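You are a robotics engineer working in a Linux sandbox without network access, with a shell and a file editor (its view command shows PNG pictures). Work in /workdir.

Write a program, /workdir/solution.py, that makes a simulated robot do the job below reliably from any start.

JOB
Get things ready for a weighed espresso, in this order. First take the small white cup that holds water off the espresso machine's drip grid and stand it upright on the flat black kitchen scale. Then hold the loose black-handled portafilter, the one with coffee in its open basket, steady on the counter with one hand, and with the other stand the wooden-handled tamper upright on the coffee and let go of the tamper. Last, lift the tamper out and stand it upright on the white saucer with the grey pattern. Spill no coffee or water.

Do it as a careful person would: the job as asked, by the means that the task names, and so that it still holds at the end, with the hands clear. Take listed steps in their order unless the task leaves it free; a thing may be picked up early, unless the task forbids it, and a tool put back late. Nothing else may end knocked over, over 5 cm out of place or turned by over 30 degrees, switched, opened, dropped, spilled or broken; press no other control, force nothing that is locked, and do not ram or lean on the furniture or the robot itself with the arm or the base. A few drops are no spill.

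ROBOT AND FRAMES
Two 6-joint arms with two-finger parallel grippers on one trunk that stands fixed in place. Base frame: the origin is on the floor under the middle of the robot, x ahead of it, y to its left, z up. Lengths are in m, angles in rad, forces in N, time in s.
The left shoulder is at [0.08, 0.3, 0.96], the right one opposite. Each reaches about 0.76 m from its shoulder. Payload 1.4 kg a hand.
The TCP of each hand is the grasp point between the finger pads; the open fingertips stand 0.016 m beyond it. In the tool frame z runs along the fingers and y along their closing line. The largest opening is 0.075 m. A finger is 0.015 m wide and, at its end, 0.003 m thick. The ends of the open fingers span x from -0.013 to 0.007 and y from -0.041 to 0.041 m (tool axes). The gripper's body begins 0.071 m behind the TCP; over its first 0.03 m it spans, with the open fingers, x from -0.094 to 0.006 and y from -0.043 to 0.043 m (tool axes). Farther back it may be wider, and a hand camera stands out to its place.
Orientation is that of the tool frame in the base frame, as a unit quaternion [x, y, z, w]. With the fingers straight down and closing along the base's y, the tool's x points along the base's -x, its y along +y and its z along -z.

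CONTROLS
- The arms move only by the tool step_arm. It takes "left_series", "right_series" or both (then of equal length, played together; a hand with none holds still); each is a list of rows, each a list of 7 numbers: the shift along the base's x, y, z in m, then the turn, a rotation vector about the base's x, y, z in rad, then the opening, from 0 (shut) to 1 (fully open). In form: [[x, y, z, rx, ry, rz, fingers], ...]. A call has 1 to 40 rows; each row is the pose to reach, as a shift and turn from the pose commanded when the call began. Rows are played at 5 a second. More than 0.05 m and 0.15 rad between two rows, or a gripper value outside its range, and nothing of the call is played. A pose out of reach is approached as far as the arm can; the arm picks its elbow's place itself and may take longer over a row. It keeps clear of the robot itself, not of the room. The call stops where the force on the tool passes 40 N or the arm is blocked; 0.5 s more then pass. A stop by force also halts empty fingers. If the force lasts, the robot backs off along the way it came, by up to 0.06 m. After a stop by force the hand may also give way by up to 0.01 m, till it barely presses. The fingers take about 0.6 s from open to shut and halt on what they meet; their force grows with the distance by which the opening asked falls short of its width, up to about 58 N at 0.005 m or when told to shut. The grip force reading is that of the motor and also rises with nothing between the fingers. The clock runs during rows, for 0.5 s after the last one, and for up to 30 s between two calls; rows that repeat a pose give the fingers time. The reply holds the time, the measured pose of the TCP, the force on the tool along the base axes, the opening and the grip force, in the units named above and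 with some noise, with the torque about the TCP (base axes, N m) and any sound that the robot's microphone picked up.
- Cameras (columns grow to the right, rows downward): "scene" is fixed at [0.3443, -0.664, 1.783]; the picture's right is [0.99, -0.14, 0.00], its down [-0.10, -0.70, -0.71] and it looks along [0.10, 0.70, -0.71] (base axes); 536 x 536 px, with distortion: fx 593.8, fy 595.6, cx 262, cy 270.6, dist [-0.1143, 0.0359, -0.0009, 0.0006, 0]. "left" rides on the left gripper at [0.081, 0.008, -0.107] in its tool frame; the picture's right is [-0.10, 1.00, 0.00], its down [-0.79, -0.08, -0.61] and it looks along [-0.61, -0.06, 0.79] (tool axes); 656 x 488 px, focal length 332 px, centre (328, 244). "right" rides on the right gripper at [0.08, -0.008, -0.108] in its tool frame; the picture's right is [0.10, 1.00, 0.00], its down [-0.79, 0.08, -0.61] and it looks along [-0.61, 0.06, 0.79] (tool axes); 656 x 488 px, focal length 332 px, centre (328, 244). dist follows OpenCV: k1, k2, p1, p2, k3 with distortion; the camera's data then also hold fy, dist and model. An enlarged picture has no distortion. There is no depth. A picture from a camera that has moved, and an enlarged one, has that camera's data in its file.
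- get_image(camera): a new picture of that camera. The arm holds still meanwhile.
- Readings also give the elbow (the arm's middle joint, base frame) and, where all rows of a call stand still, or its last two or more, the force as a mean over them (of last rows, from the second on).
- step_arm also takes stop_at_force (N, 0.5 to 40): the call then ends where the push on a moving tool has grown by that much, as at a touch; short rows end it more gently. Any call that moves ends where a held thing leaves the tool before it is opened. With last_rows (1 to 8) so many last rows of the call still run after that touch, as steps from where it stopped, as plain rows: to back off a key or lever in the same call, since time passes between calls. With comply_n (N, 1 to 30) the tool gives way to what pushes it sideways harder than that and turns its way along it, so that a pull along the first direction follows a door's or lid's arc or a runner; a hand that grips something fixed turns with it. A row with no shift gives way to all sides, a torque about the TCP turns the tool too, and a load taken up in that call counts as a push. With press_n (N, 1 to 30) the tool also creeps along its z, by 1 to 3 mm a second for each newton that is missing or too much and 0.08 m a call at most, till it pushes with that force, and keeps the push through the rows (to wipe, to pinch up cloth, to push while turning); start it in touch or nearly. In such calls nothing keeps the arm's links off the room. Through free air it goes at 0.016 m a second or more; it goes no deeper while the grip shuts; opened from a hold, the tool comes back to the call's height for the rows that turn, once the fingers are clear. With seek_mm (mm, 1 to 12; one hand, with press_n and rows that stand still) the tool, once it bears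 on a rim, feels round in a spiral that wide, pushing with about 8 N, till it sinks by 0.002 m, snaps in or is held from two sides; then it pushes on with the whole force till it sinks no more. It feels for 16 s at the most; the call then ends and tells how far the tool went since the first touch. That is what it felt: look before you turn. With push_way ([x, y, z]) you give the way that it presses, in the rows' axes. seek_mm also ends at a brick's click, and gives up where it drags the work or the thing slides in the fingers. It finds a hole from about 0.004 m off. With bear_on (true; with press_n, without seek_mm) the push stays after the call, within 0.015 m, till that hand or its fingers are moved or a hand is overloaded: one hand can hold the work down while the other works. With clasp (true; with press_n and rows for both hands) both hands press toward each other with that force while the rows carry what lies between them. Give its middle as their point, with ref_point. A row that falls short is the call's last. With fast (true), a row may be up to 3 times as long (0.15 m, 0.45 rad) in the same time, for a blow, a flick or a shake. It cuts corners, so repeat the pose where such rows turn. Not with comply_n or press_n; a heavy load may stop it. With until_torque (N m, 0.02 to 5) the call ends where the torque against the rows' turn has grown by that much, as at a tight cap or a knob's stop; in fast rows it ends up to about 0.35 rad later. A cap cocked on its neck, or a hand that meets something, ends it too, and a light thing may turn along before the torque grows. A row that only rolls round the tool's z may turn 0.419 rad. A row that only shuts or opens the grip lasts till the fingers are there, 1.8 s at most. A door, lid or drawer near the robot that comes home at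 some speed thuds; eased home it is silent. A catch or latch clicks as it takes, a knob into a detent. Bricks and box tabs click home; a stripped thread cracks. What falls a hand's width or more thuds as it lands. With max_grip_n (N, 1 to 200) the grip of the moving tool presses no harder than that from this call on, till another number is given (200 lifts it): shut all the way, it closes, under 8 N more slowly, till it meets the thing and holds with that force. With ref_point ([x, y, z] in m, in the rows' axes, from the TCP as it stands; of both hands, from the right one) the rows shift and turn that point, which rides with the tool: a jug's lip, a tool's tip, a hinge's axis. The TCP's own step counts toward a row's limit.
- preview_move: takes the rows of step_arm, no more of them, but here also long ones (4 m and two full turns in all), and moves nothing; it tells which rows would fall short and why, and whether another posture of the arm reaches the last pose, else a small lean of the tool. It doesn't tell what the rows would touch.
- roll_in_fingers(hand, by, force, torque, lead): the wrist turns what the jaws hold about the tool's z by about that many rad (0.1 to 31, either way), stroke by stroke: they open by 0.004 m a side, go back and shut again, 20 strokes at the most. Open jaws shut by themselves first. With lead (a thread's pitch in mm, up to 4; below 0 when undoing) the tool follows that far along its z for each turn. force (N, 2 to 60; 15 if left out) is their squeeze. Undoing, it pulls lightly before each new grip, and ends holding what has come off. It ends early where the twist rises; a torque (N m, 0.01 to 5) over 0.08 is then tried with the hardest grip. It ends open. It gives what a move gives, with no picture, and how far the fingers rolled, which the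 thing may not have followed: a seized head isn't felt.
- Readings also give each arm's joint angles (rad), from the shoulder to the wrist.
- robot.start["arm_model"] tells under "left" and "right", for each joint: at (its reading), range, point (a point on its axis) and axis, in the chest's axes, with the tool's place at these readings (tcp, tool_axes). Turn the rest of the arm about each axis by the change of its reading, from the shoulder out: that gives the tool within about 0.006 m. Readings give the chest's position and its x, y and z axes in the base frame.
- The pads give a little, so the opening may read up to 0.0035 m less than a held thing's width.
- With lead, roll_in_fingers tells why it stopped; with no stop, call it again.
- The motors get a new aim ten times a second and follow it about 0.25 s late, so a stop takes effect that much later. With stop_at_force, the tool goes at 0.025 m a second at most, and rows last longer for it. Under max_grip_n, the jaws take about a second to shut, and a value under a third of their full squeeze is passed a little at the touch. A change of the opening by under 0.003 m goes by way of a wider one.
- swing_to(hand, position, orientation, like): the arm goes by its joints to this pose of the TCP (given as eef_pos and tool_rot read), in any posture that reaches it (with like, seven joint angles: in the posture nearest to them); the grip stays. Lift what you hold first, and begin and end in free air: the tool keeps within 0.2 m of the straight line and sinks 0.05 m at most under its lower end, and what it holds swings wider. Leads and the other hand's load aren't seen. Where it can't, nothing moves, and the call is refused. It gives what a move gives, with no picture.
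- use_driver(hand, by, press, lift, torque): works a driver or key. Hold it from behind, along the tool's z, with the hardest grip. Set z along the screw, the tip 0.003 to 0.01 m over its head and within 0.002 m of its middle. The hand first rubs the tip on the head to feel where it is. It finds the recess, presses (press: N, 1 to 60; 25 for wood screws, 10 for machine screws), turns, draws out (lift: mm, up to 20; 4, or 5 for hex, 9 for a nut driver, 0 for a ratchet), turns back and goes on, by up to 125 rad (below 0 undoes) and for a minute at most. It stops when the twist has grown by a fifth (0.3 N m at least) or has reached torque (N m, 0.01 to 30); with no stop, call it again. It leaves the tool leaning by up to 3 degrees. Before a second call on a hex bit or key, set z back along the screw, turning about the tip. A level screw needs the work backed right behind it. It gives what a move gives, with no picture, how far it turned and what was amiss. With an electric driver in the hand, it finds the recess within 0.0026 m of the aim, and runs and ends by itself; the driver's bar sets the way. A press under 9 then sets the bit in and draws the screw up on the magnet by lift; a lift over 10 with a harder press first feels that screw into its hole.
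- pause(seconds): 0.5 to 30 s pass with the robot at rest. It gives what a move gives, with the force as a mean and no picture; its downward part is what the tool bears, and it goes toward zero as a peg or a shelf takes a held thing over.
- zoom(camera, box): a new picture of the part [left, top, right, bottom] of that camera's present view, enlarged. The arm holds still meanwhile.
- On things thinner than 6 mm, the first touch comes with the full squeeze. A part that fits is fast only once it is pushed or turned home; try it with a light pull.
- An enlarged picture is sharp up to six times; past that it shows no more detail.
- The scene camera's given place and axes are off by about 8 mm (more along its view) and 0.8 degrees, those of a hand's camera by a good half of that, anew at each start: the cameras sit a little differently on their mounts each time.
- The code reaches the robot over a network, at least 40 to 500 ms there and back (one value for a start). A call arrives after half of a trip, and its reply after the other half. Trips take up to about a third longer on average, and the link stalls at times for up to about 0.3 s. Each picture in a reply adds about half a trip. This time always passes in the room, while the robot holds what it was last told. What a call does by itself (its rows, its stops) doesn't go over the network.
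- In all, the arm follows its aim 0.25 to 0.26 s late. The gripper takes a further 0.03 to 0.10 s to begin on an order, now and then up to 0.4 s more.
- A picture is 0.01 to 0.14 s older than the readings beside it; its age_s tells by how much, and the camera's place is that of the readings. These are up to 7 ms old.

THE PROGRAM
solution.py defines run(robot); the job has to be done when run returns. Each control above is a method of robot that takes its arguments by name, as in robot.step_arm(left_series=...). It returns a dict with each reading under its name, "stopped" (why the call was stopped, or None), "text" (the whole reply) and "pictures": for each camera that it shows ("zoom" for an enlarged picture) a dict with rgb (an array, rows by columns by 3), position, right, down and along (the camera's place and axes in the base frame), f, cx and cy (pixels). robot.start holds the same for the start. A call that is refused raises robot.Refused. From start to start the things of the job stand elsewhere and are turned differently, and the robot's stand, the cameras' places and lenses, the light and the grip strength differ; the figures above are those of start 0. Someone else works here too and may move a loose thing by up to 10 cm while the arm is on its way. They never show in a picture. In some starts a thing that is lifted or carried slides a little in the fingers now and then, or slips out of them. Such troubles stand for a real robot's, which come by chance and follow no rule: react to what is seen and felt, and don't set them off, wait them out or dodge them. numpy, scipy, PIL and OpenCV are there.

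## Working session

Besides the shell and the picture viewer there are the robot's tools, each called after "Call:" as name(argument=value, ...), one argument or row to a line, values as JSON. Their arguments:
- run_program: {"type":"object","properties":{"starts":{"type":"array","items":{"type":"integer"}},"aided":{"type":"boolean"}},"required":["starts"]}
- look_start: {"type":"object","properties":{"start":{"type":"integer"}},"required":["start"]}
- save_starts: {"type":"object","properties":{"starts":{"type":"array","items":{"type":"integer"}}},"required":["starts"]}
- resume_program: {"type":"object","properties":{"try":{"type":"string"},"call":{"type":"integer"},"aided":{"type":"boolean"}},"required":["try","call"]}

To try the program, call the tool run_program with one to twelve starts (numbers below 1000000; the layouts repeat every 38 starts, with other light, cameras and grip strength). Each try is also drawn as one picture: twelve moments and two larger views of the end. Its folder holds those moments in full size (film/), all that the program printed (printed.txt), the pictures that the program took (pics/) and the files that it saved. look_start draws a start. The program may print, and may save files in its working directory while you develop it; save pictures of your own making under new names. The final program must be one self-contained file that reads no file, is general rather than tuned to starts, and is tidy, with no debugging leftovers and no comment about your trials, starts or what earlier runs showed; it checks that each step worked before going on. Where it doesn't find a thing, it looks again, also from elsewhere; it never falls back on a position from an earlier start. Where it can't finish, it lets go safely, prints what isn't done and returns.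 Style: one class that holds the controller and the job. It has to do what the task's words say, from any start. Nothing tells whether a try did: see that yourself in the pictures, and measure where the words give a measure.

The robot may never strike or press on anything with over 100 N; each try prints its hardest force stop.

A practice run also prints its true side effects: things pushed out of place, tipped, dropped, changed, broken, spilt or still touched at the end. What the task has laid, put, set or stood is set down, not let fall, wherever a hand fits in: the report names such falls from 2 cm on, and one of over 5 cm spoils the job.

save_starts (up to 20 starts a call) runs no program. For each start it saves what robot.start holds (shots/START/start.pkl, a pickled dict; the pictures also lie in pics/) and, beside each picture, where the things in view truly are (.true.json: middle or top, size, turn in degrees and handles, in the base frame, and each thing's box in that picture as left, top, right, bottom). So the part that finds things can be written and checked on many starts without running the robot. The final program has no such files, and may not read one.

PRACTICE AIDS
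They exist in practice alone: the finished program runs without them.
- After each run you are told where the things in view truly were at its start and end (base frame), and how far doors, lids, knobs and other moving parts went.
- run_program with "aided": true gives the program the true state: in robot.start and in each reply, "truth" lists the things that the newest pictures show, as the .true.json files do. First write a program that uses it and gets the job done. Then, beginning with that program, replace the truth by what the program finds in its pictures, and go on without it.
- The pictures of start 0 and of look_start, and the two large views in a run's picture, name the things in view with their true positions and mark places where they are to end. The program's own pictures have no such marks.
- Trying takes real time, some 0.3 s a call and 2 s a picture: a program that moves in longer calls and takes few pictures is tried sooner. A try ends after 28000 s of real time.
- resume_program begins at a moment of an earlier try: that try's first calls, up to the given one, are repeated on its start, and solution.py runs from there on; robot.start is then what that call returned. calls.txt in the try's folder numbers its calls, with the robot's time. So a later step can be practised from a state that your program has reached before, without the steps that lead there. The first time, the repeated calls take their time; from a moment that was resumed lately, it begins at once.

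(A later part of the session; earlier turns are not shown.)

```bash
cd /workdir; cat -n dev/core.py
```

```text
     1	from things import *
     2	from functools import partial
     3	from itertools import combinations, product
     4	from scipy.sparse.csgraph import dijkstra
     5	
     6	CAMERAS = ('scene', 'left', 'right')
     7	OFFSET_SPREAD = np.array([.018, .018, .018, .055, .055, .055])
     8	FINGER = np.array([(6.5, 23.2, -52.7), (6.5, 21.7, -48), (6.5, 15.7, -33.6), (6.5, 11.5, -23.6), (6.5, 7.7, -14.9),
     9	                   (6.5, 5.6, -5.2), (6.5, 4, 5), (6.5, 2, 14.8), (3, 0, 14.7), (-4.4, 0, 13.3), (-8.9, 0, 8.7),
    10	                   (-16, 0, .9), (-25.3, 0, -13.1), (-33.5, 0, -26.1)]) / 1000
    11	
    12	
    13	def droops(load):
    14	    """Whether the load is the portafilter, held so far from its basket that this needs the counter under it."""
    15	    return bool(load) and load[0] == 'portafilter' and norm(load[1][:8].mean(0)) > .076
    16	
    17	
    18	class Trouble(Exception):
    19	    """A step didn't work."""
    20	
    21	
    22	class Core:
    23	    def __init__(self, robot):
    24	        self.robot, self.read = robot, dict(robot.start)
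    25	        self.rng = np.random.default_rng(0)
    26	        self.opening = dict.fromkeys(SIDE, 1.)
    27	        self.lag = {hand: np.zeros(6) for hand in SIDE}
    28	        self.held, self.weight = dict.fromkeys(SIDE), dict.fromkeys(SIDE, 0)
    29	        self.trail = []  # the poses from which the portafilter has been taken
    30	        self.origin = None  # the tool's pose at the last grip
    31	        names = [*CAMERAS, *THINGS, 'left joints', 'right joints']
    32	        self.slot = {name: slice(6 * i, 6 * i + 6) for i, name in enumerate(names)}
    33	        self.belief, self.cov = {}, np.zeros((6 * len(self.slot),) * 2)
    34	        self.offsets, self.mount = {hand: np.zeros(6) for hand in SIDE}, {}
    35	        self.restart('scene', np.zeros(3), np.eye(3), vec(.009, .009, .009, .014, .014, .014))
    36	        for hand in SIDE:
    37	            self.restart(hand, np.zeros(3), np.eye(3), vec(.005, .005, .005, .01, .01, .01))
    38	            spread = np.zeros((len(self.cov), 6))
    39	            spread[self.slot[hand + ' joints']] = np.diag(OFFSET_SPREAD)
    40	            spread[self.slot[hand]][:3] = -jacobian(hand, inverse(hand, *self.reading(hand))[0])[:3] * OFFSET_SPREAD
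    41	            self.cov += spread @ spread.T
    42	            view, (tcp, rot) = make_view(robot.start['pictures'][hand]), self.reading(hand)
    43	            eye, axes = (view.eye - tcp) @ rot, view.axes @ rot
    44	            self.mount[hand] = SimpleNamespace(eye=eye, axes=axes, shift=np.zeros(3), quality=0)
    45	            self.view(hand, robot.start['pictures'][hand])
    46	
    47	    # What is known, in one Kalman filter: each thing's pose, each camera's error and each joint reading's offset
    48	
    49	    def restart(self, name, place, rot, spread):
    50	        at = self.slot[name]
    51	        self.belief[name], self.cov[at], self.cov[:, at] = (place, rot), 0, 0
    52	        self.cov[at, at] = np.diag(spread ** 2)
    53	
    54	    def reading(self, hand):
    55	        return np.array(self.read[hand + '_eef_pos']), Rotation.from_quat(self.read[hand + '_tool_rot']).as_matrix()
    56	
    57	    def width(self, hand):
    58	        return self.read[hand + '_gripper_width']
    59	
    60	    def corrected(self, camera, place, rot):
    61	        """Where a hand's tool or the scene camera truly is when it is said to be at a pose."""
    62	        shift, error = self.belief[camera]
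    63	        if camera in SIDE:
    64	            places, rots, _ = forward(camera, inverse(camera, place, rot)[0] + np.outer((0, 1), self.offsets[camera]))
    65	            place, rot = place + places[1] - places[0], rots[1]
    66	        return place + shift, error @ rot
    67	
    68	    def pose(self, name):
    69	        """The place and axes of a hand's tool or of a thing."""
    70	        return self.corrected(name, *self.reading(name)) if name in SIDE else self.belief[name]
    71	
    72	    def attached(self, camera, said, point):
    73	        """How a pose at a point depends on the state, if it is fixed to a tool or camera said to be at a pose."""
    74	        slopes, lever = np.zeros((6, len(self.cov))), np.eye(6)
    75	        lever[:3, 3:] = -np.cross(np.eye(3), point - said[0])
    76	        slopes[:, self.slot[camera]] = lever
    77	        if camera in SIDE:
    78	            q = inverse(camera, *said)[0] + self.offsets[camera]
    79	            slopes[:, self.slot[camera + ' joints']] = lever @ jacobian(camera, q)
    80	        return slopes
    81	
    82	    def sensitivity(self, view, name):
    83	        """How the pose at which a view shows a thing depends on the state."""
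    84	        return np.eye(len(self.cov))[self.slot[name]] - self.attached(view.camera, view.said, self.pose(name)[0])
    85	
    86	    def learn(self, view, name, found):
    87	        """Takes in the pose at which a view shows a thing."""
    88	        place, rot = self.pose(name)
    89	        ray = found.place - view.eye
    90	        noise = found.cov + np.diag(vec(.0003, .0003, .0003, .02, .02, .02) ** 2)
    91	        noise[:3, :3] += np.outer(ray, ray) * .008 ** 2 + np.eye(3) * (ray @ ray) * .003 ** 2
    92	        slopes = self.sensitivity(view, name)
    93	        gain = self.cov @ slopes.T @ np.linalg.inv(slopes @ self.cov @ slopes.T + noise)
    94	        steps = gain @ np.r_[found.place - place, rotvec(found.rot @ rot.T)]
    95	        for key, (place, rot) in self.belief.items():
    96	            step = steps[self.slot[key]]
    97	            self.belief[key] = place + step[:3], turn(step[3:]) @ rot
    98	        self.offsets = {hand: self.offsets[hand] + steps[self.slot[hand + ' joints']] for hand in SIDE}
    99	        self.cov -= gain @ slopes @ self.cov
   100	        self.cov = (self.cov + self.cov.T) / 2
   101	        self.correct(view)
   102	
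   103	    # Seeing
   104	
   105	    def view(self, camera, picture=None):
   106	        """A camera's present view, from where it is believed to be and with its own hand masked out."""
   107	        view = make_view(picture or self.robot.get_image(camera=camera)['pictures'][camera])
   108	        view.camera, view.said, view.mounting = camera, (view.eye, np.eye(3)), (np.zeros(3), view.axes)
   109	        if camera in SIDE:
   110	            mount, eye, rot = self.mount[camera], view.eye, view.axes.T @ self.mount[camera].axes
   111	            view.eye, view.axes = mount.eye + mount.shift, mount.axes
   112	            if mount.quality < .8 and self.opening[camera] == 1:
   113	                self.calibrate(view)
   114	            finger = np.r_[FINGER, [(-.05, 0, -.06), (.0065, .026, -.072)]] + Y * self.width(camera) / 2
   115	            palm = np.array([(.007, .07, -.062), (.007, -.07, -.062), (-.03, -.07, -.1), (-.03, .07, -.1)])
   116	            for part in finger, finger * (1, -1, 1), palm:
   117	                cv2.fillPoly(view.free, [np.rint(project(view, part)).astype(np.int32)], 0)
   118	            view.free = cv2.erode(view.free, np.ones((9, 9)))
   119	            view.said, view.mounting = (eye - rot @ mount.eye, rot), (view.eye, view.axes)
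   120	        self.correct(view)
   121	        return view
   122	
   123	    def correct(self, view):
   124	        place, rot = self.corrected(view.camera, *view.said)
   125	        view.eye, view.axes = place + rot @ view.mounting[0], view.mounting[1] @ rot.T
   126	
   127	    def calibrate(self, view):
   128	        """Finds how a hand's camera sits on its mount, from the outline of the open fingers."""
   129	        mount = self.mount[view.camera]
   130	        line = FINGER + Y * self.width(view.camera) / 2
   131	        points = (line[:-1, None] + np.diff(line, axis=0)[:, None] * np.arange(.125, 1, .25)[:, None]).reshape(-1, 3)
   132	        outs = unit(np.cross(points - mount.eye, np.repeat(np.diff(line, axis=0), 4, 0)))
   133	        points, outs = np.r_[points, points * (1, -1, 1)], np.r_[outs, outs * (1, -1, 1)]
   134	        view.eye, fixed = mount.eye, vec(.005, .005, .005, 1e-5, 1e-5, 1e-5)
   135	        for step in align(view, points, outs, np.zeros(3), np.diag(fixed ** 2), self.rng):
   136	            found = fit(view, lambda place, rot: (points + place, outs, 1), step[:3], np.eye(3), fixed)
   137	            if found.quality > mount.quality:
   138	                mount.shift, mount.quality = -found.place, found.quality
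   139	        view.eye = mount.eye + mount.shift
   140	
   141	    def hidden(self, view, points, name):
   142	        """Which points of a thing the arms or other things hide."""
   143	        way = view.eye - points
   144	        length, way = norm(way), unit(way)
   145	        rays = points[:, None] + way[:, None] * np.minimum(np.geomspace(.006, .6, 32), length[:, None] - .02)[..., None]
   146	        solids = [self.counter(), *self.solids([name], False)]
   147	        hidden = np.any([(distance(solid, rays) < 0).any(1) for solid in solids], 0)
   148	        for hand in set(SIDE) - {view.camera}:
   149	            centres, radii = self.body(hand)
   150	            along = np.clip(((centres - points[:, None]) * way[:, None]).sum(-1), 0, length[:, None])
   151	            hidden |= (norm(points[:, None] + way[:, None] * along[..., None] - centres) < radii).any(1)
   152	        return hidden
   153	
   154	    def edges(self, view, name, place, rot):
   155	        """The points of a thing's edges that a view would show, their outward directions and their share of all."""
   156	        step = max(.4 * THINGS[name].gap, 2 * norm(view.eye - place) / view.focus[0])
   157	        points, outs = outline(THINGS[name], (view.eye - place) @ rot, step)
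   158	        points, outs = place + points @ rot.T, outs @ rot.T
   159	        seen = (sample(view.free, project(view, points)) > .99) & ~self.hidden(view, points, name)
   160	        return points[seen], outs[seen], seen.mean()
   161	
   162	    def match(self, view, name, place, rot, cov):
   163	        """The best fit of a thing's model near a pose, or None. Its merit falls with its distance from that pose."""
   164	        edges, matches = partial(self.edges, view, name), []
   165	        points, outs, share = edges(place, rot)
   166	        for step in align(view, points, outs, place, cov, self.rng) if len(points) > 15 else []:
   167	            found = fit(view, edges, place + step[:3], turn(step[3:]) @ rot, 2 * np.sqrt(np.diag(cov)))
   168	            if found and found.share > .6 * share:
   169	                step = np.r_[found.place - place, rotvec(found.rot @ rot.T)]
   170	                found.quality += THINGS[name].credit
   171	                found.merit = found.quality - .008 * step @ np.linalg.solve(cov + found.cov, step)
   172	                matches.append(found)
   173	        best = max(matches, key=lambda found: found.merit, default=None)
   174	        self.note(view, name, matches, best)
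   175	        return best
   176	
   177	    def detect(self, view, name, centre, span):
   178	        """The best match of a thing's colours and edges within span of centre (x, y, z, yaw), or None."""
   179	        model, best = THINGS[name], None
   180	        gap = model.gap * np.clip(norm(centre[:3] - view.eye) / .4, .6, 1)
   181	        slopes = self.attached(view.camera, view.said, view.eye)[3:5]
   182	        tilt = np.sqrt(np.diag(slopes @ self.cov @ slopes.T).max()) + .01
   183	        for place, score in search(view, model.probes, centre, span, gap, self.rng):
   184	            ray = place[:3] - view.eye
   185	            cov = np.diag(vec(.005, .005, .005, tilt, tilt, model.twist) ** 2)
   186	            cov[:3, :3] += np.outer(ray, ray) * min(.05, norm(span[:3]) / norm(ray) / 2) ** 2 * (view.camera in SIDE)
   187	            found = score > .2 and self.match(view, name, place[:3], turn(place[3] * Z), cov)
   188	            if found and found.quality > .75 - .05 * model.witnesses and score > .25 * found.share > .08:
   189	                found.merit += .4 * score
   190	                best = max(best or found, found, key=lambda found: found.merit)
   191	                if found.merit > 1.1:
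   192	                    break
   193	        return best
   194	
   195	    def note(self, *a):
   196	        pass
   197	
   198	    def look(self, view, name, about=False):
   199	        """Looks for a thing where it should be, and if asked round about. Tells whether it was found."""
   200	        self.correct(view)
   201	        model, (place, rot), held = THINGS[name], self.pose(name), name in self.held.values()
   202	        slopes = self.sensitivity(view, name)
   203	        cov = slopes @ self.cov @ slopes.T + np.diag(vec(.002, .002, .002, .015, .015, .03) ** 2)
   204	        sight = self.edges(view, name, place, rot)[2] / model.share
   205	        if sight < (.3 if np.trace(cov[:3, :3]) < .008 ** 2 else 1):
   206	            return False
   207	        found = self.match(view, name, place, rot, cov * 1.5)
   208	        if not found or found.quality < .8:
   209	            if sight < 1:
   210	                return False
   211	            loose = vec(.008, .008, .008, .15, .15, .15) if held else vec(.01, .01, .003, .02, .02, model.twist * 2)
   212	            wider = self.match(view, name, place, rot, cov * 1.5 + np.diag(loose ** 2))
   213	            if wider and (not found or wider.quality > found.quality + .08):
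   214	                found = wider
   215	        if about and (not found or found.quality < .7):
   216	            span = np.r_[3 * np.sqrt(np.diag(cov))[:3] + (.1, .1, 0), model.swing]
   217	            found = self.detect(view, name, np.r_[place, bearing(rot[:, 0])], span) or found
   218	        if not found or found.quality < .62:
   219	            return False
   220	        miss = np.r_[found.place - place, rotvec(found.rot @ rot.T)]
   221	        if miss @ np.linalg.solve(cov + found.cov, miss) > 16:
   222	            if found.quality < .7 or name == 'machine' and view.camera in SIDE:
   223	                return False
   224	            self.log('   MOVED', name, miss)
   225	            self.doubt(name, *2 * miss * (1 if held else vec(1, 1, 0, 0, 0, 1)))
   226	        self.learn(view, name, found)
   227	        return True
   228	
   229	    def find(self, views, name, matches):
   230	        """Searches views for a thing in the part of the room where it belongs, adding to matches till enough agree."""
   231	        model, agreeing = THINGS[name], []
   232	        x, y, dx, dy = model.haunt
   233	        centre = vec(x, y, model.height) + (COUNTER * Z if name == 'machine' else self.pose('machine')[0])
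   234	        for view in views:
   235	            self.correct(view)
   236	            found = self.detect(view, name, np.r_[centre, 0], vec(dx, dy, .02 * (view.camera in SIDE), model.swing))
   237	            self.log('find', name, view.camera, found and ('%.2f q%.2f v%.2f' % (found.merit, found.quality, found.share), found.place))
   238	            level = found and (view.camera not in SIDE or abs(found.place[2] - centre[2]) < .03)
   239	            if level and found.share > 1.2 * model.share:
   240	                found.view = view
   241	                matches.append(found)
   242	                groups = [[other for other in matches if norm(other.place - match.place) < .045] for match in matches]
   243	                agreeing = max(groups, key=lambda group: sum(match.merit for match in group))
   244	                if sum(match.merit for match in agreeing) > 1.1 * model.witnesses:
   245	                    break
   246	        if len(agreeing) < model.witnesses:
   247	            return False
   248	        found = max(agreeing, key=lambda match: match.merit)
   249	        self.put(name, np.r_[found.place[:2], COUNTER + model.height], found.rot, .1)
   250	        self.learn(found.view, name, found)
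   251	        for view in views:
   252	            if view is not found.view and name != 'machine':
   253	                self.look(view, name)
   254	        return True
   255	
   256	    def doubt(self, name, *spread):
   257	        """Makes an estimate less certain, by three shifts and three turns."""
   258	        self.cov[self.slot[name], self.slot[name]] += np.diag(np.square(spread))
   259	
   260	    def put(self, name, place, rot, spread):
   261	        """Starts the estimate of a standing thing afresh."""
   262	        self.restart(name, place, turn(bearing(rot[:, 0]) * Z), vec(spread, spread, *THINGS[name].rest, spread * 10))
   263	
   264	    # Reach and room
   265	
   266	    def joints(self, hand, place, rot):
   267	        """The joint readings that bring the tool to a pose, and the reach to spare."""
   268	        shift, error = self.belief[hand]
   269	        return inverse(hand, place - shift, error.T @ rot, self.offsets[hand])
   270	
   271	    def body(self, hand):
   272	        return balls(hand, inverse(hand, *self.pose(hand))[0], self.width(hand))
   273	
   274	    def spheres(self, hand):
   275	        """An arm as solids, with a margin."""
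   276	        return [(centre, None, None, radius + .011) for centre, radius in zip(*self.body(hand))]
   277	
   278	    def solids(self, skip=(), room=True):
   279	        """The solids of the known things and, if asked, of the robot's trunk and the rest of the room."""
   280	        solids = [solid for name in THINGS if name in self.belief and name not in skip
   281	                  for solid in posed(THINGS[name].solids, *self.pose(name))]
   282	        if room:
   283	            solids += [block((-.15, -.42, .8), (.13, .42, .91)), rod((-.1, 0, .9), (-.1, 0, 2), .03)]
   284	            solids += posed(ROOM, *self.pose('machine')) if 'machine' in self.belief else []
   285	        return solids
   286	
   287	    def load(self, hand):
   288	        """The name of what a hand holds and points on its skin in the tool's frame, or None."""
   289	        name, (tcp, rot) = self.held[hand], self.pose(hand)
   290	        return name and (name, (skin(posed(THINGS[name].solids, *self.pose(name))) - tcp) @ rot)
   291	
   292	    def clearance(self, hand, places, rots, load=None, skip=(), more=(), width=None, alone=False):
   293	        """The least gap that the arm and its load keep at each pose; the end of the arm's reach counts as a wall."""
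   294	        spare = self.joints(hand, places, rots)[1]
   295	        reached = spare > -.012
   296	        places, rots = places[reached], rots[reached]
   297	        centres, radii = balls(hand, inverse(hand, places, rots)[0], self.width(hand) if width is None else width)
   298	        low = np.where(np.arange(len(radii)) < FINGERS, .012, 0)
   299	        if load:
   300	            name, points = load
   301	            centres = np.concatenate([centres, places[:, None] + points @ np.swapaxes(rots, 1, 2)], 1)
   302	            radii, low = np.r_[radii, np.zeros(len(points))], np.r_[low, np.full(len(points), .014)]
   303	            skip = [*skip, name]
   304	        gaps = np.minimum(spare[reached], (distance(self.counter(), centres) - radii + low).min(1, initial=1))
   305	        if droops(load):
   306	            gaps = np.minimum(gaps, centres[:, -len(points):, 0].min(1) - self.front() + .025)
   307	        solids = self.solids(skip) + list(more) + ([] if alone else self.spheres(OTHER[hand]))
   308	        box = centres.min((0, 1), initial=9), centres.max((0, 1), initial=-9)
   309	        for solid in solids:
   310	            size = solid[3] + (0 if solid[2] is None else norm(solid[2]))
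   311	            if norm(solid[0] - np.clip(solid[0], *box)) < size + .1:
   312	                gaps = np.minimum(gaps, (distance(solid, centres) - radii).min(1))
   313	        spare[reached] = gaps
   314	        return spare
   315	
   316	    def front(self):
   317	        return self.pose('machine')[0][0] + COUNTER_FRONT if 'machine' in self.belief else .25
   318	
   319	    def counter(self):
   320	        return block((self.front(), -3, .3), (2, 3, COUNTER))
   321	
   322	    def route(self, hand, start, goal, load, **options):
   323	        """A chain of poses that leads clear of everything from start to goal, or None.
   324	
   325	        A net of poses grows from both ends till it holds a way that is short, roomy and, with a load, low."""
   326	        nodes, costs = tuple(map(np.array, zip(start, goal))), np.full((2, 2), np.inf)
   327	        clearance = partial(self.clearance, hand, load=load, **options)
   328	        ends, rise = clearance(*nodes), 0 if droops(load) else .6 if load else 1
   329	
   330	        def link(a, b):
   331	            lengths = stride(among(nodes, a), among(nodes, b))
   332	            counts = (lengths / .012).astype(int) + 2
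   333	            edge, firsts = np.repeat(np.arange(len(a)), counts), np.cumsum(counts) - counts
   334	            fractions = (np.arange(len(edge)) - firsts[edge] + .5) / counts[edge]
   335	            poses = between(among(nodes, a[edge]), among(nodes, b[edge]), fractions)
   336	            gaps = clearance(*poses)
   337	            due = np.minimum(ends[0] + .1 * stride(start, poses), ends[1] + .1 * stride(goal, poses)).clip(max=.015)
   338	            toll = 1 + 6 * np.clip(1 - gaps / .035, 0, 1) ** 2 + (np.maximum(due - gaps, 0) / .001) ** 2
   339	            toll += 12 * np.maximum(poses[0][:, 2] - min(start[0][2], goal[0][2]), 0) * bool(load)
   340	            toll[gaps < np.minimum(due, .009) - .004] = np.inf
   341	            costs[a, b] = costs[b, a] = lengths * np.add.reduceat(toll, firsts) / counts + .02
   342	
   343	        if ends[1] < -.006:
   344	            return None
   345	        link(np.array([0]), np.array([1]))
   346	        for rounds in range(16):
   347	            total = dijkstra(costs, indices=(0, 1))
   348	            if total[0, 1] < (1.5 + .7 * rounds) * stride(start, goal) + .05:
   349	                break
   350	            places, rots = between(start, goal, self.rng.uniform(0, 1, 80))
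   351	            wide = self.rng.uniform(.2, 1.4, (80, 1))
   352	            places += self.rng.normal((-.03, 0, .05), (.1, .08, .07), (80, 3)) * wide * (1, 1, rise)
   353	            yaws, pitches = self.rng.normal(0, .5, (80, 1)) * wide, self.rng.normal(0, .4, (80, 1)) * wide * (not load)
   354	            rots = turn(Z * yaws) @ turn(rots[..., 1] * pitches) @ rots
   355	            apart = stride(among((places, rots), np.s_[:, None]), nodes) + np.isinf(total[np.arange(80) % 2])
   356	            parts = np.minimum(self.rng.uniform(.03, .12, 80) / apart.min(1), 1)
   357	            fresh = between(among(nodes, apart.argmin(1)), (places, rots), parts)
   358	            fresh = among(fresh, clearance(*fresh) > min(.008, *ends))
   359	            apart = stride(among(fresh, np.s_[:, None]), nodes)
   360	            near = np.concatenate([np.argsort(apart + np.isinf(side))[:, :2] for side in total], 1)
   361	            pairs = [(len(costs) + a, b) for a, row in enumerate(near) for b in row if apart[a, b] < .25]
   362	            nodes = tuple(map(np.concatenate, zip(nodes, fresh)))
   363	            costs = np.pad(costs, (0, len(near)), constant_values=np.inf)
   364	            if pairs:
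   365	                link(*np.unique(pairs, axis=0).T)
   366	        for shortened in False, True:
   367	            total, before = dijkstra(costs, indices=1, return_predecessors=True)
   368	            if np.isinf(total[0]):
   369	                return None
   370	            chain = [0]
   371	            while chain[-1] != 1:
   372	                chain.append(before[chain[-1]])
   373	            if shortened or len(chain) == 2:
   374	                return [among(nodes, i) for i in chain]
   375	            link(*np.array(list(combinations(chain, 2))).T)
   376	
   377	    # Moving
   378	
   379	    def send(self, hand, rows, **options):
   380	        """One call of step_arm; what the hand carries goes along, and both grow less certain."""
   381	        joints, said, (tcp, rot) = np.array(self.read[hand + '_joint angles']), self.reading(hand), self.pose(hand)
   382	        reply = self.robot.step_arm(**{hand + '_series': np.asarray(rows, float).tolist()}, **options)
   383	        self.read.update(reply)
   384	        if reply['stopped']:
   385	            self.lag[hand], self.weight[hand] = np.zeros(6), 0
   386	        at, drift = self.slot[hand], vec(.002, .002, .003, .006, .006, .006) ** 2
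   387	        travel = min(2, abs(self.read[hand + '_joint angles'] - joints).sum())
   388	        noise = np.zeros((len(self.cov), 6))
   389	        noise[at] = np.diag(drift * travel) ** .5
   390	        if self.held[hand]:
   391	            load, (place, axes) = self.slot[self.held[hand]], self.pose(self.held[hand])
   392	            change = self.pose(hand)[1] @ rot.T
   393	            self.belief[self.held[hand]] = self.pose(hand)[0] + change @ (place - tcp), change @ axes
   394	            slopes = np.eye(len(self.cov))
   395	            after = self.attached(hand, self.reading(hand), self.pose(self.held[hand])[0])
   396	            slopes[load] = np.kron(np.eye(2), change) @ (slopes[load] - self.attached(hand, said, place)) + after
   397	            self.cov, noise[load] = slopes @ self.cov @ slopes.T, after @ noise
   398	            self.doubt(self.held[hand], .001, .001, .001, .015, .015, .015)
   399	        self.cov += noise @ noise.T
   400	        return reply['stopped']
   401	
   402	    def follow(self, hand, chain, pace, bear=True):
   403	        """Plays a chain of poses, each joint led by its play and by its sag under the load that the hand is to bear."""
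   404	        marks = np.cumsum([0] + [stride(a, b) + 1e-9 for a, b in zip(chain, chain[1:])])
   405	        count = int(marks[-1] / pace * 1.25) + 1
   406	        speed = np.minimum(np.minimum(np.arange(count) + 1, count - np.arange(count)), max(1, min(4, count / 5)))
   407	        ways = np.cumsum(speed) / speed.sum() * marks[-1]
   408	        legs = np.clip(np.searchsorted(marks, ways) - 1, 0, len(chain) - 2)
   409	        fractions = (ways - marks[legs]) / np.diff(marks)[legs]
   410	        poses = [between(chain[i], chain[i + 1], [fraction]) for i, fraction in zip(legs, fractions)]
   411	        q = inverse(hand, *self.reading(hand))[0]
   412	        targets = eased(np.r_[[q], self.joints(hand, *map(np.concatenate, zip(*poses)))[0]])
   413	        weight = THINGS[self.held[hand]].weight if self.held[hand] and bear else 0
   414	        for part in np.array_split(targets, len(targets) // 34 + 1):
   415	            tcp, rot, _ = forward(hand, q + self.lag[hand] + sag(hand, q, self.weight[hand]))
   416	            rows = []
   417	            for target in [*part] + [part[-1]] * (1 + int(abs(weight - self.weight[hand]) / .9)):
   418	                going = abs(target - q) > .0008
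   419	                self.lag[hand] = np.where(going, np.sign(target - q) * PLAY, self.lag[hand])
   420	                q = np.where(going, target, q)
   421	                self.weight[hand] += np.clip(weight - self.weight[hand], -.9, .9)
   422	                place, axes, _ = forward(hand, q + self.lag[hand] + sag(hand, q, self.weight[hand]))
   423	                rows.append([*(place - tcp), *rotvec(axes @ rot.T), self.opening[hand]])
   424	            if self.send(hand, rows):
   425	                raise Trouble(f'the {hand} arm was {self.read["stopped"]}')
   426	
   427	    def move(self, hand, place, rot=None, pace=.008, within=.003):
   428	        """Goes straight to a pose and takes up what the soft joints leave."""
   429	        goal = place, self.pose(hand)[1] if rot is None else rot
   430	        for tries in range(4):
   431	            tcp, rot = self.pose(hand)
   432	            if stride((place + (tcp - place) * (1, 1, .6), rot), goal) < within * (1 + tries / 3):
   433	                break
   434	            self.follow(hand, [(tcp, rot), goal], pace)
   435	
   436	    def way(self, hand, goal):
   437	        chain = self.route(hand, self.pose(hand), goal, self.load(hand))
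   438	        if not chain:
   439	            raise Trouble(f'the {hand} arm finds no clear way')
   440	        return chain
   441	
   442	    def travel(self, hand, place, rot):
   443	        if stride(self.pose(hand), (place, rot)) > .015:
   444	            self.follow(hand, self.way(hand, (place, rot)), .022)
   445	
   446	    def fingers(self, hand, width, force=200):
   447	        """Opens or shuts a hand; a gentle grip takes longer."""
   448	        self.opening[hand] = width / OPENING
   449	        self.send(hand, [[0] * 6 + [self.opening[hand]]] * (6 if force < 200 else 2), max_grip_n=force)
   450	
   451	    def park(self, hand, outward=.5, pitch=60 * DEG):
   452	        """Draws a hand up and back, clear of the counter and looking at it."""
   453	        yaw = outward * SIDE[hand]
   454	        self.travel(hand, shoulder(hand) + .17 * Z + .25 * heading(yaw), aim(yaw, pitch))
```

```bash
cd /workdir; cat dev/geo.py; cat dev/see.py
```

```text
import numpy as np
from scipy.spatial.transform import Rotation

X, Y, Z = np.eye(3)
DEG = np.pi / 180


# Vectors and poses; a pose is a place and a matrix of axes, and most functions take arrays of them

def norm(v):
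    return np.linalg.norm(v, axis=-1)


def unit(v):
    return v / np.maximum(norm(v), 1e-12)[..., None]


def vec(*parts):
    return np.stack(np.broadcast_arrays(*parts), -1).astype(float)


def heading(yaw):
    return vec(np.cos(yaw), np.sin(yaw), 0)


def turn(rotvec):
    rotvec = np.asarray(rotvec, float)
    return Rotation.from_rotvec(rotvec.reshape(-1, 3)).as_matrix().reshape(*rotvec.shape, 3)


def bearing(v):
    return np.arctan2(v[..., 1], v[..., 0])


def rotvec(rot):
    return Rotation.from_matrix(rot).as_rotvec()


def apply(rot, v):
    return np.einsum('...ij,...j->...i', rot, v)


def grid(*axes):
    return [a.ravel() for a in np.meshgrid(*axes, indexing='ij')]


def between(a, b, t):
    """The poses at the fractions t of the straight way from pose a to pose b."""
    t = np.asarray(t)[:, None]
    return a[0] + (b[0] - a[0]) * t, turn(rotvec(b[1] @ np.swapaxes(a[1], -1, -2)) * t) @ a[1]


def stride(a, b):
    """The length of the way between two poses, a radian counting as 0.2 m."""
    return np.maximum(norm(b[0] - a[0]), .2 * np.arccos(np.clip(((a[1] * b[1]).sum((-1, -2)) - 1) / 2, -1, 1)))


def among(poses, which):
    return poses[0][which], poses[1][which]


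# Solids, each as its centre, its axes, its half sizes and a radius

def block(low, high):
    low, high = np.array(low, float), np.array(high, float)
    return (low + high) / 2, np.eye(3), abs(high - low) / 2, 0.


def rod(a, b, radius):
    a, b = np.array(a, float), np.array(b, float)
    z = unit(b - a)
    x = unit(np.cross(z, (.6, .8, .1)))
    return (a + b) / 2, np.c_[x, np.cross(z, x), z], vec(0, 0, norm(b - a) / 2), radius


def from_corner(a, b):
    return np.hypot(np.maximum(a, 0), np.maximum(b, 0)) + np.minimum(np.maximum(a, b), 0)


def distance(solid, points):
    """The signed distance from a block, a rod or a ball."""
    centre, axes, half, radius = solid
    if half is None:
        return norm(points - centre) - radius
    d = abs((points - centre) @ axes) - half
    return from_corner(from_corner(d[..., 0], d[..., 1]) - radius, d[..., 2])


def posed(solids, place, rot):
    return [(place + rot @ centre, rot @ axes, half, radius) for centre, axes, half, radius in solids]


def skin(solids):
    """Points spread over the mantles of rods."""
    ring = heading(np.arange(8) * np.pi / 4)
    return np.concatenate([centre + (ring * radius + z * Z) @ axes.T for centre, axes, half, radius in solids
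                           for z in np.linspace(-half[2], half[2], 2 + int(half[2] / .025))])


# The arms: link lengths, joint ranges, and each joint's stiffness and give under its friction.
SIDE = {'left': 1, 'right': -1}
OTHER = {'left': 'right', 'right': 'left'}
UPPER, FORE, ELBOW_BEND, WRIST, TOOL, TOOL_OFFSET = .264, .2523, .2404, .074, .1663, .044
LOW = np.array([-2.583, -1.536, .035, -1.536, .035, -2.06])
HIGH = np.array([3.019, 2.06, 3.054, 1.536, 3.107, 2.06])
PLAY = np.array([.004, .009, .0085, .0085, .005, .005])
STIFFNESS = np.array([80, 80, 80, 10, 10, 10])
OPENING = .075

# Balls that cover the hand: x, y, z in the tool frame and radius. The finger's y counts from its pad.
FINGER_BALLS = np.array([(1, 2, 10, 6), (-3, 2, 0, 9), (-8, 4, -13, 13), (-4, 8, -30, 13), (-24, 8, -30, 14),
                         (-7, 12, -55, 16), (-35, 12, -55, 16), (-60, 12, -62, 16), (-82, 12, -65, 13)]) / 1000
HAND_BALLS = np.array([(x, y, -82, 18) for x in (-12, -44, -78) for y in (-28, 0, 28)]
                      + [(-44, 0, z, 32) for z in (-110, -135, -160, -185)]
                      + [(x, 0, -124, 9) for x in (0, 18, 36, 54)] + [(84, 0, -111, 14)]) / 1000
FINGERS = 2 * len(FINGER_BALLS)


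def aim(yaw, pitch):
    """The tool's axes with the fingers pitched below the level, closing level, and the camera underneath."""
    yaw, pitch = np.broadcast_arrays(yaw, pitch)
    z = heading(yaw) * np.cos(pitch)[..., None] - Z * np.sin(pitch)[..., None]
    y = heading(yaw + np.pi / 2)
    return np.stack([np.cross(y, z), y, z], -1)


def shoulder(hand):
    return vec(.06, .3 * SIDE[hand], .96)


def forward(hand, q):
    """The TCP, the tool's axes and the joints' centres for joint angles q."""
    side, q = SIDE[hand], np.moveaxis(np.asarray(q), -1, 0)
    out = heading(-side * q[0])

    def link(angle):
        return out * np.sin(angle)[..., None] + Z * np.cos(angle)[..., None]

    slope = q[1] + q[2] + q[3]
    root = shoulder(hand) + .02 * out
    elbow = root + UPPER * link(q[1])
    wrist = elbow + FORE * link(q[1] + q[2] - ELBOW_BEND)
    neck = wrist + WRIST * link(slope)
    rot = aim(-side * q[0], slope - np.pi / 2) @ turn(vec(side * (np.pi / 2 - q[4]), 0, 0))
    rot = rot @ turn(vec(0, 0, -side * q[5]))
    tcp = neck + apply(rot, vec(TOOL_OFFSET, 0, TOOL))
    return tcp, rot, (root, elbow, wrist - .245 * link(q[1] + q[2]), wrist, neck, link(slope - np.pi / 2))


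def inverse(hand, tcp, rot, offsets=0):
    """The joint angles for a pose, less their offsets, and how far the arm keeps from its limits there, as a gap."""
    side = SIDE[hand]
    neck = tcp - apply(rot, vec(TOOL_OFFSET, 0, TOOL)) - shoulder(hand)
    yaw = np.arctan2(neck[..., 1], neck[..., 0])
    slope = (np.arctan2((rot[..., 2] * heading(yaw)).sum(-1), rot[..., 2, 2]) + np.pi / 2) % (2 * np.pi) - np.pi / 2
    out, up = norm(neck[..., :2]) - .02 - WRIST * np.sin(slope), neck[..., 2] - WRIST * np.cos(slope)
    span = np.hypot(out, up)
    bend = np.arccos(np.clip((span ** 2 - UPPER ** 2 - FORE ** 2) / (2 * UPPER * FORE), -1, 1))
    lift = np.arctan2(out, up) - np.arctan2(FORE * np.sin(bend), UPPER + FORE * np.cos(bend))
    rest = np.swapaxes(aim(yaw, slope - np.pi / 2), -1, -2) @ rot
    q = vec(-side * yaw, lift, bend + ELBOW_BEND, slope - lift - bend - ELBOW_BEND,
            np.pi / 2 - side * np.arctan2(-rest[..., 1, 2], rest[..., 2, 2]),
            -side * np.arctan2(-rest[..., 0, 1], rest[..., 0, 0])) - offsets
    ranges = np.minimum(np.minimum(q - LOW, HIGH - q).min(-1), 1.3 - abs(q[..., 4] - np.pi / 2))
    stretch = UPPER + FORE - span + .065 * ((q[..., 2] - ELBOW_BEND) ** 2 - bend ** 2)
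    return q, np.min([3 * (stretch - .005), .2 * ranges, norm(neck[..., :2]) - .06], 0)


def jacobian(hand, q):
    """How the TCP shifts and the tool turns with each joint."""
    (tcp, rot, _), (tcps, rots, _) = forward(hand, q), forward(hand, q + 1e-5 * np.eye(6))
    return np.c_[tcps - tcp, rotvec(rots @ rot.T)].T / 1e-5


def sag(hand, q, weight):
    """How far the joints give way under a weight at the TCP."""
    return weight * jacobian(hand, q)[2] / STIFFNESS


def eased(path):
    """A path of joint angles, slowed where the elbow is nearly straight: the hand strays if it is rushed there."""
    times = np.r_[0, np.cumsum(np.maximum(1, abs(np.diff(1 / np.maximum(path[:, 2] - ELBOW_BEND, .15))) / .08))]
    ticks = np.linspace(0, times[-1], round(times[-1]) + 1)[1:]
    return np.stack([np.interp(ticks, times, angles) for angles in path.T], 1)


def balls(hand, q, width):
    """Centres and radii of the balls that cover the fingers, the hand and the arm, in that order."""
    tcp, rot, (root, elbow, heel, wrist, neck, back) = forward(hand, q)
    finger = FINGER_BALLS + (0, width / 2, 0, 0)
    tool = np.r_[finger, finger * (1, -1, 1, 1), HAND_BALLS]
    arm = [(neck + t * back, .038) for t in (.05, .07)] + [(wrist, .045), ((wrist + neck) / 2, .042), (elbow, .045)]
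    arm += [(heel + (wrist - heel) * t, .038) for t in (0, .2, .4, .6, .8)]
    arm += [(root + (elbow - root) * t, .038) for t in (.3, .55, .8)]
    centres = tcp[..., None, :] + tool[:, :3] @ np.swapaxes(rot, -1, -2)
    return np.concatenate([centres, np.stack([c for c, _ in arm], -2)], -2), np.r_[tool[:, 3], [r for _, r in arm]]
from geo import *
from types import SimpleNamespace
import cv2

# Models of things, and laying them on pictures

DARK, WOOD, WHITE = range(3)
BLURS = 7, 3, 1


def bar(tone, *knots):
    """Edge probes (place, axis, radius, tone) on both sides of a tube through knots (x, y, z, radius in mm)."""
    knots, rows = np.array(knots) / 1000, []
    for a, b in zip(knots, knots[1:]):
        count = int(np.clip(norm(b[:3] - a[:3]) / .006, 1, 12))
        for t in (np.arange(count) + .5) / count:
            at = a + (b - a) * t
            rows += [[*at[:3], *(way * unit(b[:3] - a[:3])), at[3], tone] for way in (1, -1)]
    return np.array(rows)


def hoop(tone, centre, radius, half=(0, 0), count=24):
    """Edge probes round a level circle or rounded rectangle (mm)."""
    half = vec(*half, 0)
    far = heading(np.arange(count) * 2 * np.pi / count) * (half + radius) * 1.42
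    core = np.clip(far, -half, half)
    out = unit(far - core)
    return np.c_[(centre + core + out * radius) / 1000, np.cross(Z, out), np.zeros(count), np.full(count, tone)]


def probe_edges(probes, eye):
    out = unit(np.cross(probes[:, 3:6], eye - probes[:, :3]))
    return probes[:, :3] + out * probes[:, 6:7], out


def turned(profile, creases=(), origin=(0, 0, 0), lean=(0, 0, 0)):
    """A turned body: its profile (radius and height in mm), the knots that show as creases, and its axis."""
    corners = np.rint(np.array(profile) * 4 + (0, 300)).astype(np.int32)
    return SimpleNamespace(knots=np.array(profile) / 1000, creases=creases, origin=vec(*origin) / 1000, axes=turn(lean),
                           section=cv2.fillPoly(np.zeros((700, 320), np.uint8), [corners], 1))


def inside(body, points):
    points = (points - body.origin) @ body.axes * 4000
    height, radius = np.clip(points[..., 2] + 300.5, 0, 699), np.minimum(norm(points[..., :2]) + .5, 319)
    return body.section[height.astype(int), radius.astype(int)]


def turned_edges(body, eye, step):
    """Points on the outline and the creases of a turned body, and their outward directions."""
    eye, sides = (eye - body.origin) @ body.axes, np.diff(body.knots, axis=0)
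    normals = unit(sides[:, ::-1] * (1, -1))

    def ring(radius, z, angle):
        return vec(radius * np.cos(angle + bearing(eye)), radius * np.sin(angle + bearing(eye)), z)

    points, outs = [], []
    for i, (knot, side, normal) in enumerate(zip(body.knots, sides, normals)):
        graze = (normal @ knot - normal[1] * eye[2]) / (normal[0] * norm(eye[:2]) + 1e-12)
        if abs(graze) < 1 and normal[0] > 0:
            count = round(norm(side) / step)
            along = knot + side * ((np.arange(count) + .5) / count)[:, None]
            for angle in np.arccos(graze), -np.arccos(graze):
                points.append(ring(*along.T, angle))
                outs.append(np.tile(ring(*normal, angle), (count, 1)))
        if i and knot[0]:
            angle = np.linspace(0, 2 * np.pi, int(2 * np.pi * knot[0] / step), endpoint=False)
            at, before, after = ring(*knot, angle), ring(*normals[i - 1], angle), ring(*normal, angle)
            to_eye = unit(eye - at)
            lit = (before * to_eye).sum(1), (after * to_eye).sum(1)
            keep = (lit[0] * lit[1] < 0) & (normals[i - 1] @ side < 0) | (np.minimum(*lit) > .15) & (i in body.creases)
            points.append(at[keep])
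            outs.append(unit(np.cross(ring(1, 0, angle + np.pi / 2), to_eye))[keep])
    return body.origin + np.concatenate(points) @ body.axes.T, np.concatenate(outs) @ body.axes.T


def outline(model, eye, step):
    """The edges of a thing that an eye sees, in the thing's frame."""
    parts = [probe_edges(model.lines, eye)] + [turned_edges(body, eye, step) for body in model.bodies]
    points, outs = map(np.concatenate, zip(*parts))
    rays = points[:, None] + unit(eye - points)[:, None] * np.r_[.002:.07:.0015, .07:.2:.004][:, None]
    seen = np.ones(len(points), bool)
    for body in model.bodies:
        seen &= ~(inside(body, rays + outs[:, None] * 5e-4).any(1) & inside(body, rays - outs[:, None] * 5e-4).any(1))
    return points[seen], outs[seen]


def project(view, points):
    d = (points - view.eye) @ view.axes.T
    xy = d[..., :2] / np.maximum(d[..., 2:], 1e-3)
    if view.dist.any():
        r2 = np.minimum((xy * xy).sum(-1, keepdims=True), 1.5)
        k1, k2, p1, p2, k3 = view.dist
        xy = xy * (1 + r2 * (k1 + r2 * (k2 + r2 * k3)) + 2 * (xy @ (p2, p1))[..., None]) + r2 * (p2, p1)
    return xy * view.focus + view.centre


def sample(image, pixels):
    """The picture's values at an array of places between its pixels."""
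    flat = pixels.reshape(-1, 2).astype(np.float32)
    rows = np.resize(flat, (len(flat) // 1024 + 1, 1024, 2))
    values = cv2.remap(image, rows, None, cv2.INTER_LINEAR, borderMode=cv2.BORDER_CONSTANT)
    return values.reshape(-1, *image.shape[2:])[:len(flat)].reshape(*pixels.shape[:-1], *image.shape[2:])


def make_view(picture):
    """A picture with its camera, the mask of what is free to be seen, and how dark, wooden and white it is."""
    image = cv2.GaussianBlur(picture['rgb'].astype(np.float32), (0, 0), .7)
    log = np.log(image + 8)
    light, warm = log.mean(2), log[..., 0] - log[..., 2]
    free = np.pad(np.ones((light.shape[0] - 6, light.shape[1] - 6), np.float32), 3)
    return SimpleNamespace(eye=np.array(picture['position'], float), image=image, free=free, maps=[],
                           rgb=picture['rgb'],
                           axes=np.array([picture[k] for k in ('right', 'down', 'along')], float),
                           focus=vec(picture['f'], picture.get('fy', picture['f'])),
                           centre=vec(picture['cx'], picture['cy']) - .5, dist=np.array(picture.get('dist', [0.] * 5)),
                           tones=[-light * .7, warm * 2, light * .7 - warm * 2])


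def contrast(view, probes, places, gap):
    """How well the colours on both sides of a thing's edges agree with it, at each place (x, y, z, yaw)."""
    rot = np.swapaxes(turn(places[:, 3:] * Z), 1, 2)
    points = places[:, None, :3] + probes[:, :3] @ rot
    out = unit(np.cross(probes[:, 3:6] @ rot, view.eye - points))
    radius = probes[:, 6:7]
    inner = project(view, points + out * np.where(radius > 0, np.maximum(radius - gap, 0), -gap))
    outer = project(view, points + out * (radius + gap))
    total = 0
    for tone, image in enumerate(view.tones):
        mine = probes[:, 7] == tone
        if mine.any():
            a, b = inner[:, mine], outer[:, mine]
            seen = sample(view.free, a) * sample(view.free, b) > .99
            total = total + (seen * np.clip((sample(image, a) - sample(image, b)) / .4, -1, 1)).sum(1)
    return total / len(probes)


def search(view, probes, centre, span, gap, rng, keep=3):
    """The likeliest few places (x, y, z, yaw) of a thing within span of centre."""
    grain = vec(gap, gap, gap, gap / norm(probes[:, :2]).max())
    count = int(np.clip(np.prod(np.maximum(span[:3] / gap * 2, 1)), 1500, 16000))
    places = centre + rng.uniform(-1, 1, (count, 4)) * span
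    places[0] = centre
    for parents, children, scatter in (80, 50, 1.5), (30, 50, .8), (12, 60, .4), (keep, 0, 0):
        parts = np.array_split(places, len(places) // 2000 + 1)
        scores = np.concatenate([contrast(view, probes, part, gap) for part in parts])
        order = np.argsort(-scores)[:2500]
        places, scores, best = places[order], scores[order], []
        while len(places) and len(best) < parents:
            best.append((places[0], scores[0]))
            far = norm(places[:, :3] - places[0, :3]) > gap * (1.5 if children else 6)
            places, scores = places[far], scores[far]
        if not children:
            return best
        steps = rng.normal(0, scatter, (len(best), children, 4)) * grain * (np.arange(children) > 0)[:, None]
        places = np.array([place for place, _ in best])[:, None] + steps
        places[:, children // 2:, 3] = centre[3] + rng.uniform(-1, 1, (len(best), children - children // 2)) * span[3]
        places = np.clip(places.reshape(-1, 4), centre - span, centre + span)


def edge_strength(slope):
    """One figure for a step in colour; a change of hue counts more than one of brightness."""
    return np.sqrt(slope.mean(-1) ** 2 + 4 * slope.var(-1))


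def edge_maps(view):
    """For three widths of blur and eight directions: how clearly an edge runs near each pixel."""
    if not view.maps:
        image = cv2.GaussianBlur(view.image, (0, 0), .8)
        dx, dy = (cv2.Sobel(image, -1, *way) / (48 + .4 * image.mean(2, keepdims=True)) for way in ((1, 0), (0, 1)))
        xx, yy, both = edge_strength(dx) ** 2, edge_strength(dy) ** 2, edge_strength(dx + dy) ** 2
        clarity = 1 - .04 / (xx + yy + .04)
        maps = [((c * c * xx + s * s * yy + c * s * (both - xx - yy)) / (xx + yy + 1e-9)) ** 4 * clarity
                for c, s, _ in heading(np.arange(8) * np.pi / 8).astype(np.float32)]
        for blur in BLURS:
            disc = cv2.getStructuringElement(cv2.MORPH_ELLIPSE, (2 * blur + 1,) * 2)
            wide = [cv2.GaussianBlur(cv2.dilate(layer, disc), (0, 0), blur / 2) for layer in maps]
            wide = [layer - .4 * cv2.blur(layer, (41, 41)) for layer in wide]
            view.maps.append(np.where(view.free > 0, wide, np.float32(.25)))
    return view.maps


def linearise(view, points, outs, centre):
    """The pixels of edge points, their normals, their weights, and how a small shift and turn moves them across."""
    pixels = project(view, points)
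    across = unit(project(view, points + 1e-4 * outs) - pixels)
    ways = [*np.eye(3), *(np.cross(axis, points - centre) for axis in np.eye(3))]
    slopes = np.stack([((project(view, points + 1e-5 * way) - pixels) * across).sum(1) / 1e-5 for way in ways], 1)
    weights = (abs(across @ across.T) > .92).sum(1) ** -.5
    return pixels, across, weights / weights.sum(), slopes


def align(view, points, outs, centre, cov, rng, keep=3):
    """The best few shifts and turns about a centre, within about cov, that lay edge points on the picture's edges."""
    some = rng.permutation(len(points))[:120]
    points = points[some]
    _, across, weights, slopes = linearise(view, points, outs[some], centre)
    kinds, stiffness = np.rint(bearing(across) * 8 / np.pi).astype(int) % 8, np.linalg.inv(cov)
    trials = rng.multivariate_normal(np.zeros(6), cov, 3000) * rng.uniform(.3, 1.6, (3000, 1))
    for maps, blur, parents in zip(edge_maps(view), BLURS, (40, 16, keep)):
        near = np.linalg.inv(stiffness + slopes.T * weights @ slopes * 6 / blur ** 2)
        for _ in range(2):
            pixels = project(view, points + trials[:, None, :3] + np.cross(trials[:, None, 3:], points - centre))
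            u, v = np.moveaxis(np.clip(pixels + .5, 0, np.array(maps.shape[:0:-1]) - 1).astype(int), -1, 0)
            order = np.argsort(.004 * (trials @ stiffness * trials).sum(1) - maps[kinds, v, u] @ weights)
            trials, best = trials[order[:600]], []
            while len(trials) and len(best) < parents:
                best.append(trials[0])
                trials = trials[((trials - trials[0]) @ slopes.T) ** 2 @ weights > max(blur, 2) ** 2 / 2]
            steps = rng.multivariate_normal(np.zeros(6), near, (len(best), 30)) * (np.arange(30) > 0)[:, None]
            trials = (np.array(best)[:, None] + steps).reshape(-1, 6)
    return best


def fit(view, edges, place, rot, spread):
    """Lays a model exactly on the edges near it. Its quality is the share of its points that come to lie on one.

    edges(place, rot) gives these points, their outward directions and the share of them that is in sight."""
    moved = np.zeros(6)
    for _ in range(3):
        points, outs, share = edges(place, rot)
        if len(points) < 15:
            return None
        pixels, across, weights, slopes = linearise(view, points, outs, place)
        line = pixels[:, None] + np.arange(-5, 6)[:, None] * across[:, None]
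        along = across[:, None, ::-1] * (1, -1)
        colour = sum(sample(view.image, line + k * along) for k in (-2.4, -1.2, 0, 1.2, 2.4)) / 5
        strength = edge_strength((colour[:, :-2] - colour[:, 2:]) / (12 + .1 * colour[:, 1:-1].mean(-1, keepdims=True)))
        peaks = (strength[:, 1:-1] >= strength[:, :-2]) & (strength[:, 1:-1] > strength[:, 2:])
        rows = np.arange(len(points))
        at = (np.sqrt(strength[:, 1:-1]) * peaks * np.exp(-np.arange(-3, 4) ** 2 / 12)).argmax(1)
        a, b, c = (strength[rows, at + k] for k in range(3))
        offsets = at - 3 + np.clip(.5 * (a - c) / np.minimum(a - 2 * b + c, -1e-6), -.5, .5)
        trust, step = peaks[rows, at] * b ** 2 / (b ** 2 + .06), np.zeros(6)
        slack = .7 + .00025 * view.focus[0] / norm(points - view.eye)
        for _ in range(5):
            weighed = slopes.T * trust / (slack ** 2 + (offsets - slopes @ step) ** 2) / 5
            step = np.linalg.solve(weighed @ slopes + np.diag(spread ** -2.), weighed @ offsets - moved / spread ** 2)
        moved, place, rot = moved + step, place + step[:3], turn(step[3:]) @ rot
    good = (trust > .3) & (abs(offsets - slopes @ step) < slack)
    return SimpleNamespace(place=place, rot=rot, quality=good @ weights, share=share,
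                           cov=np.linalg.inv(weighed @ slopes + np.diag(vec(.1, .1, .1, 1, 1, 1) ** -2)),
                           dbg=(pixels + across * (slopes @ step)[:, None], good, offsets - slopes @ step, points, across))
```

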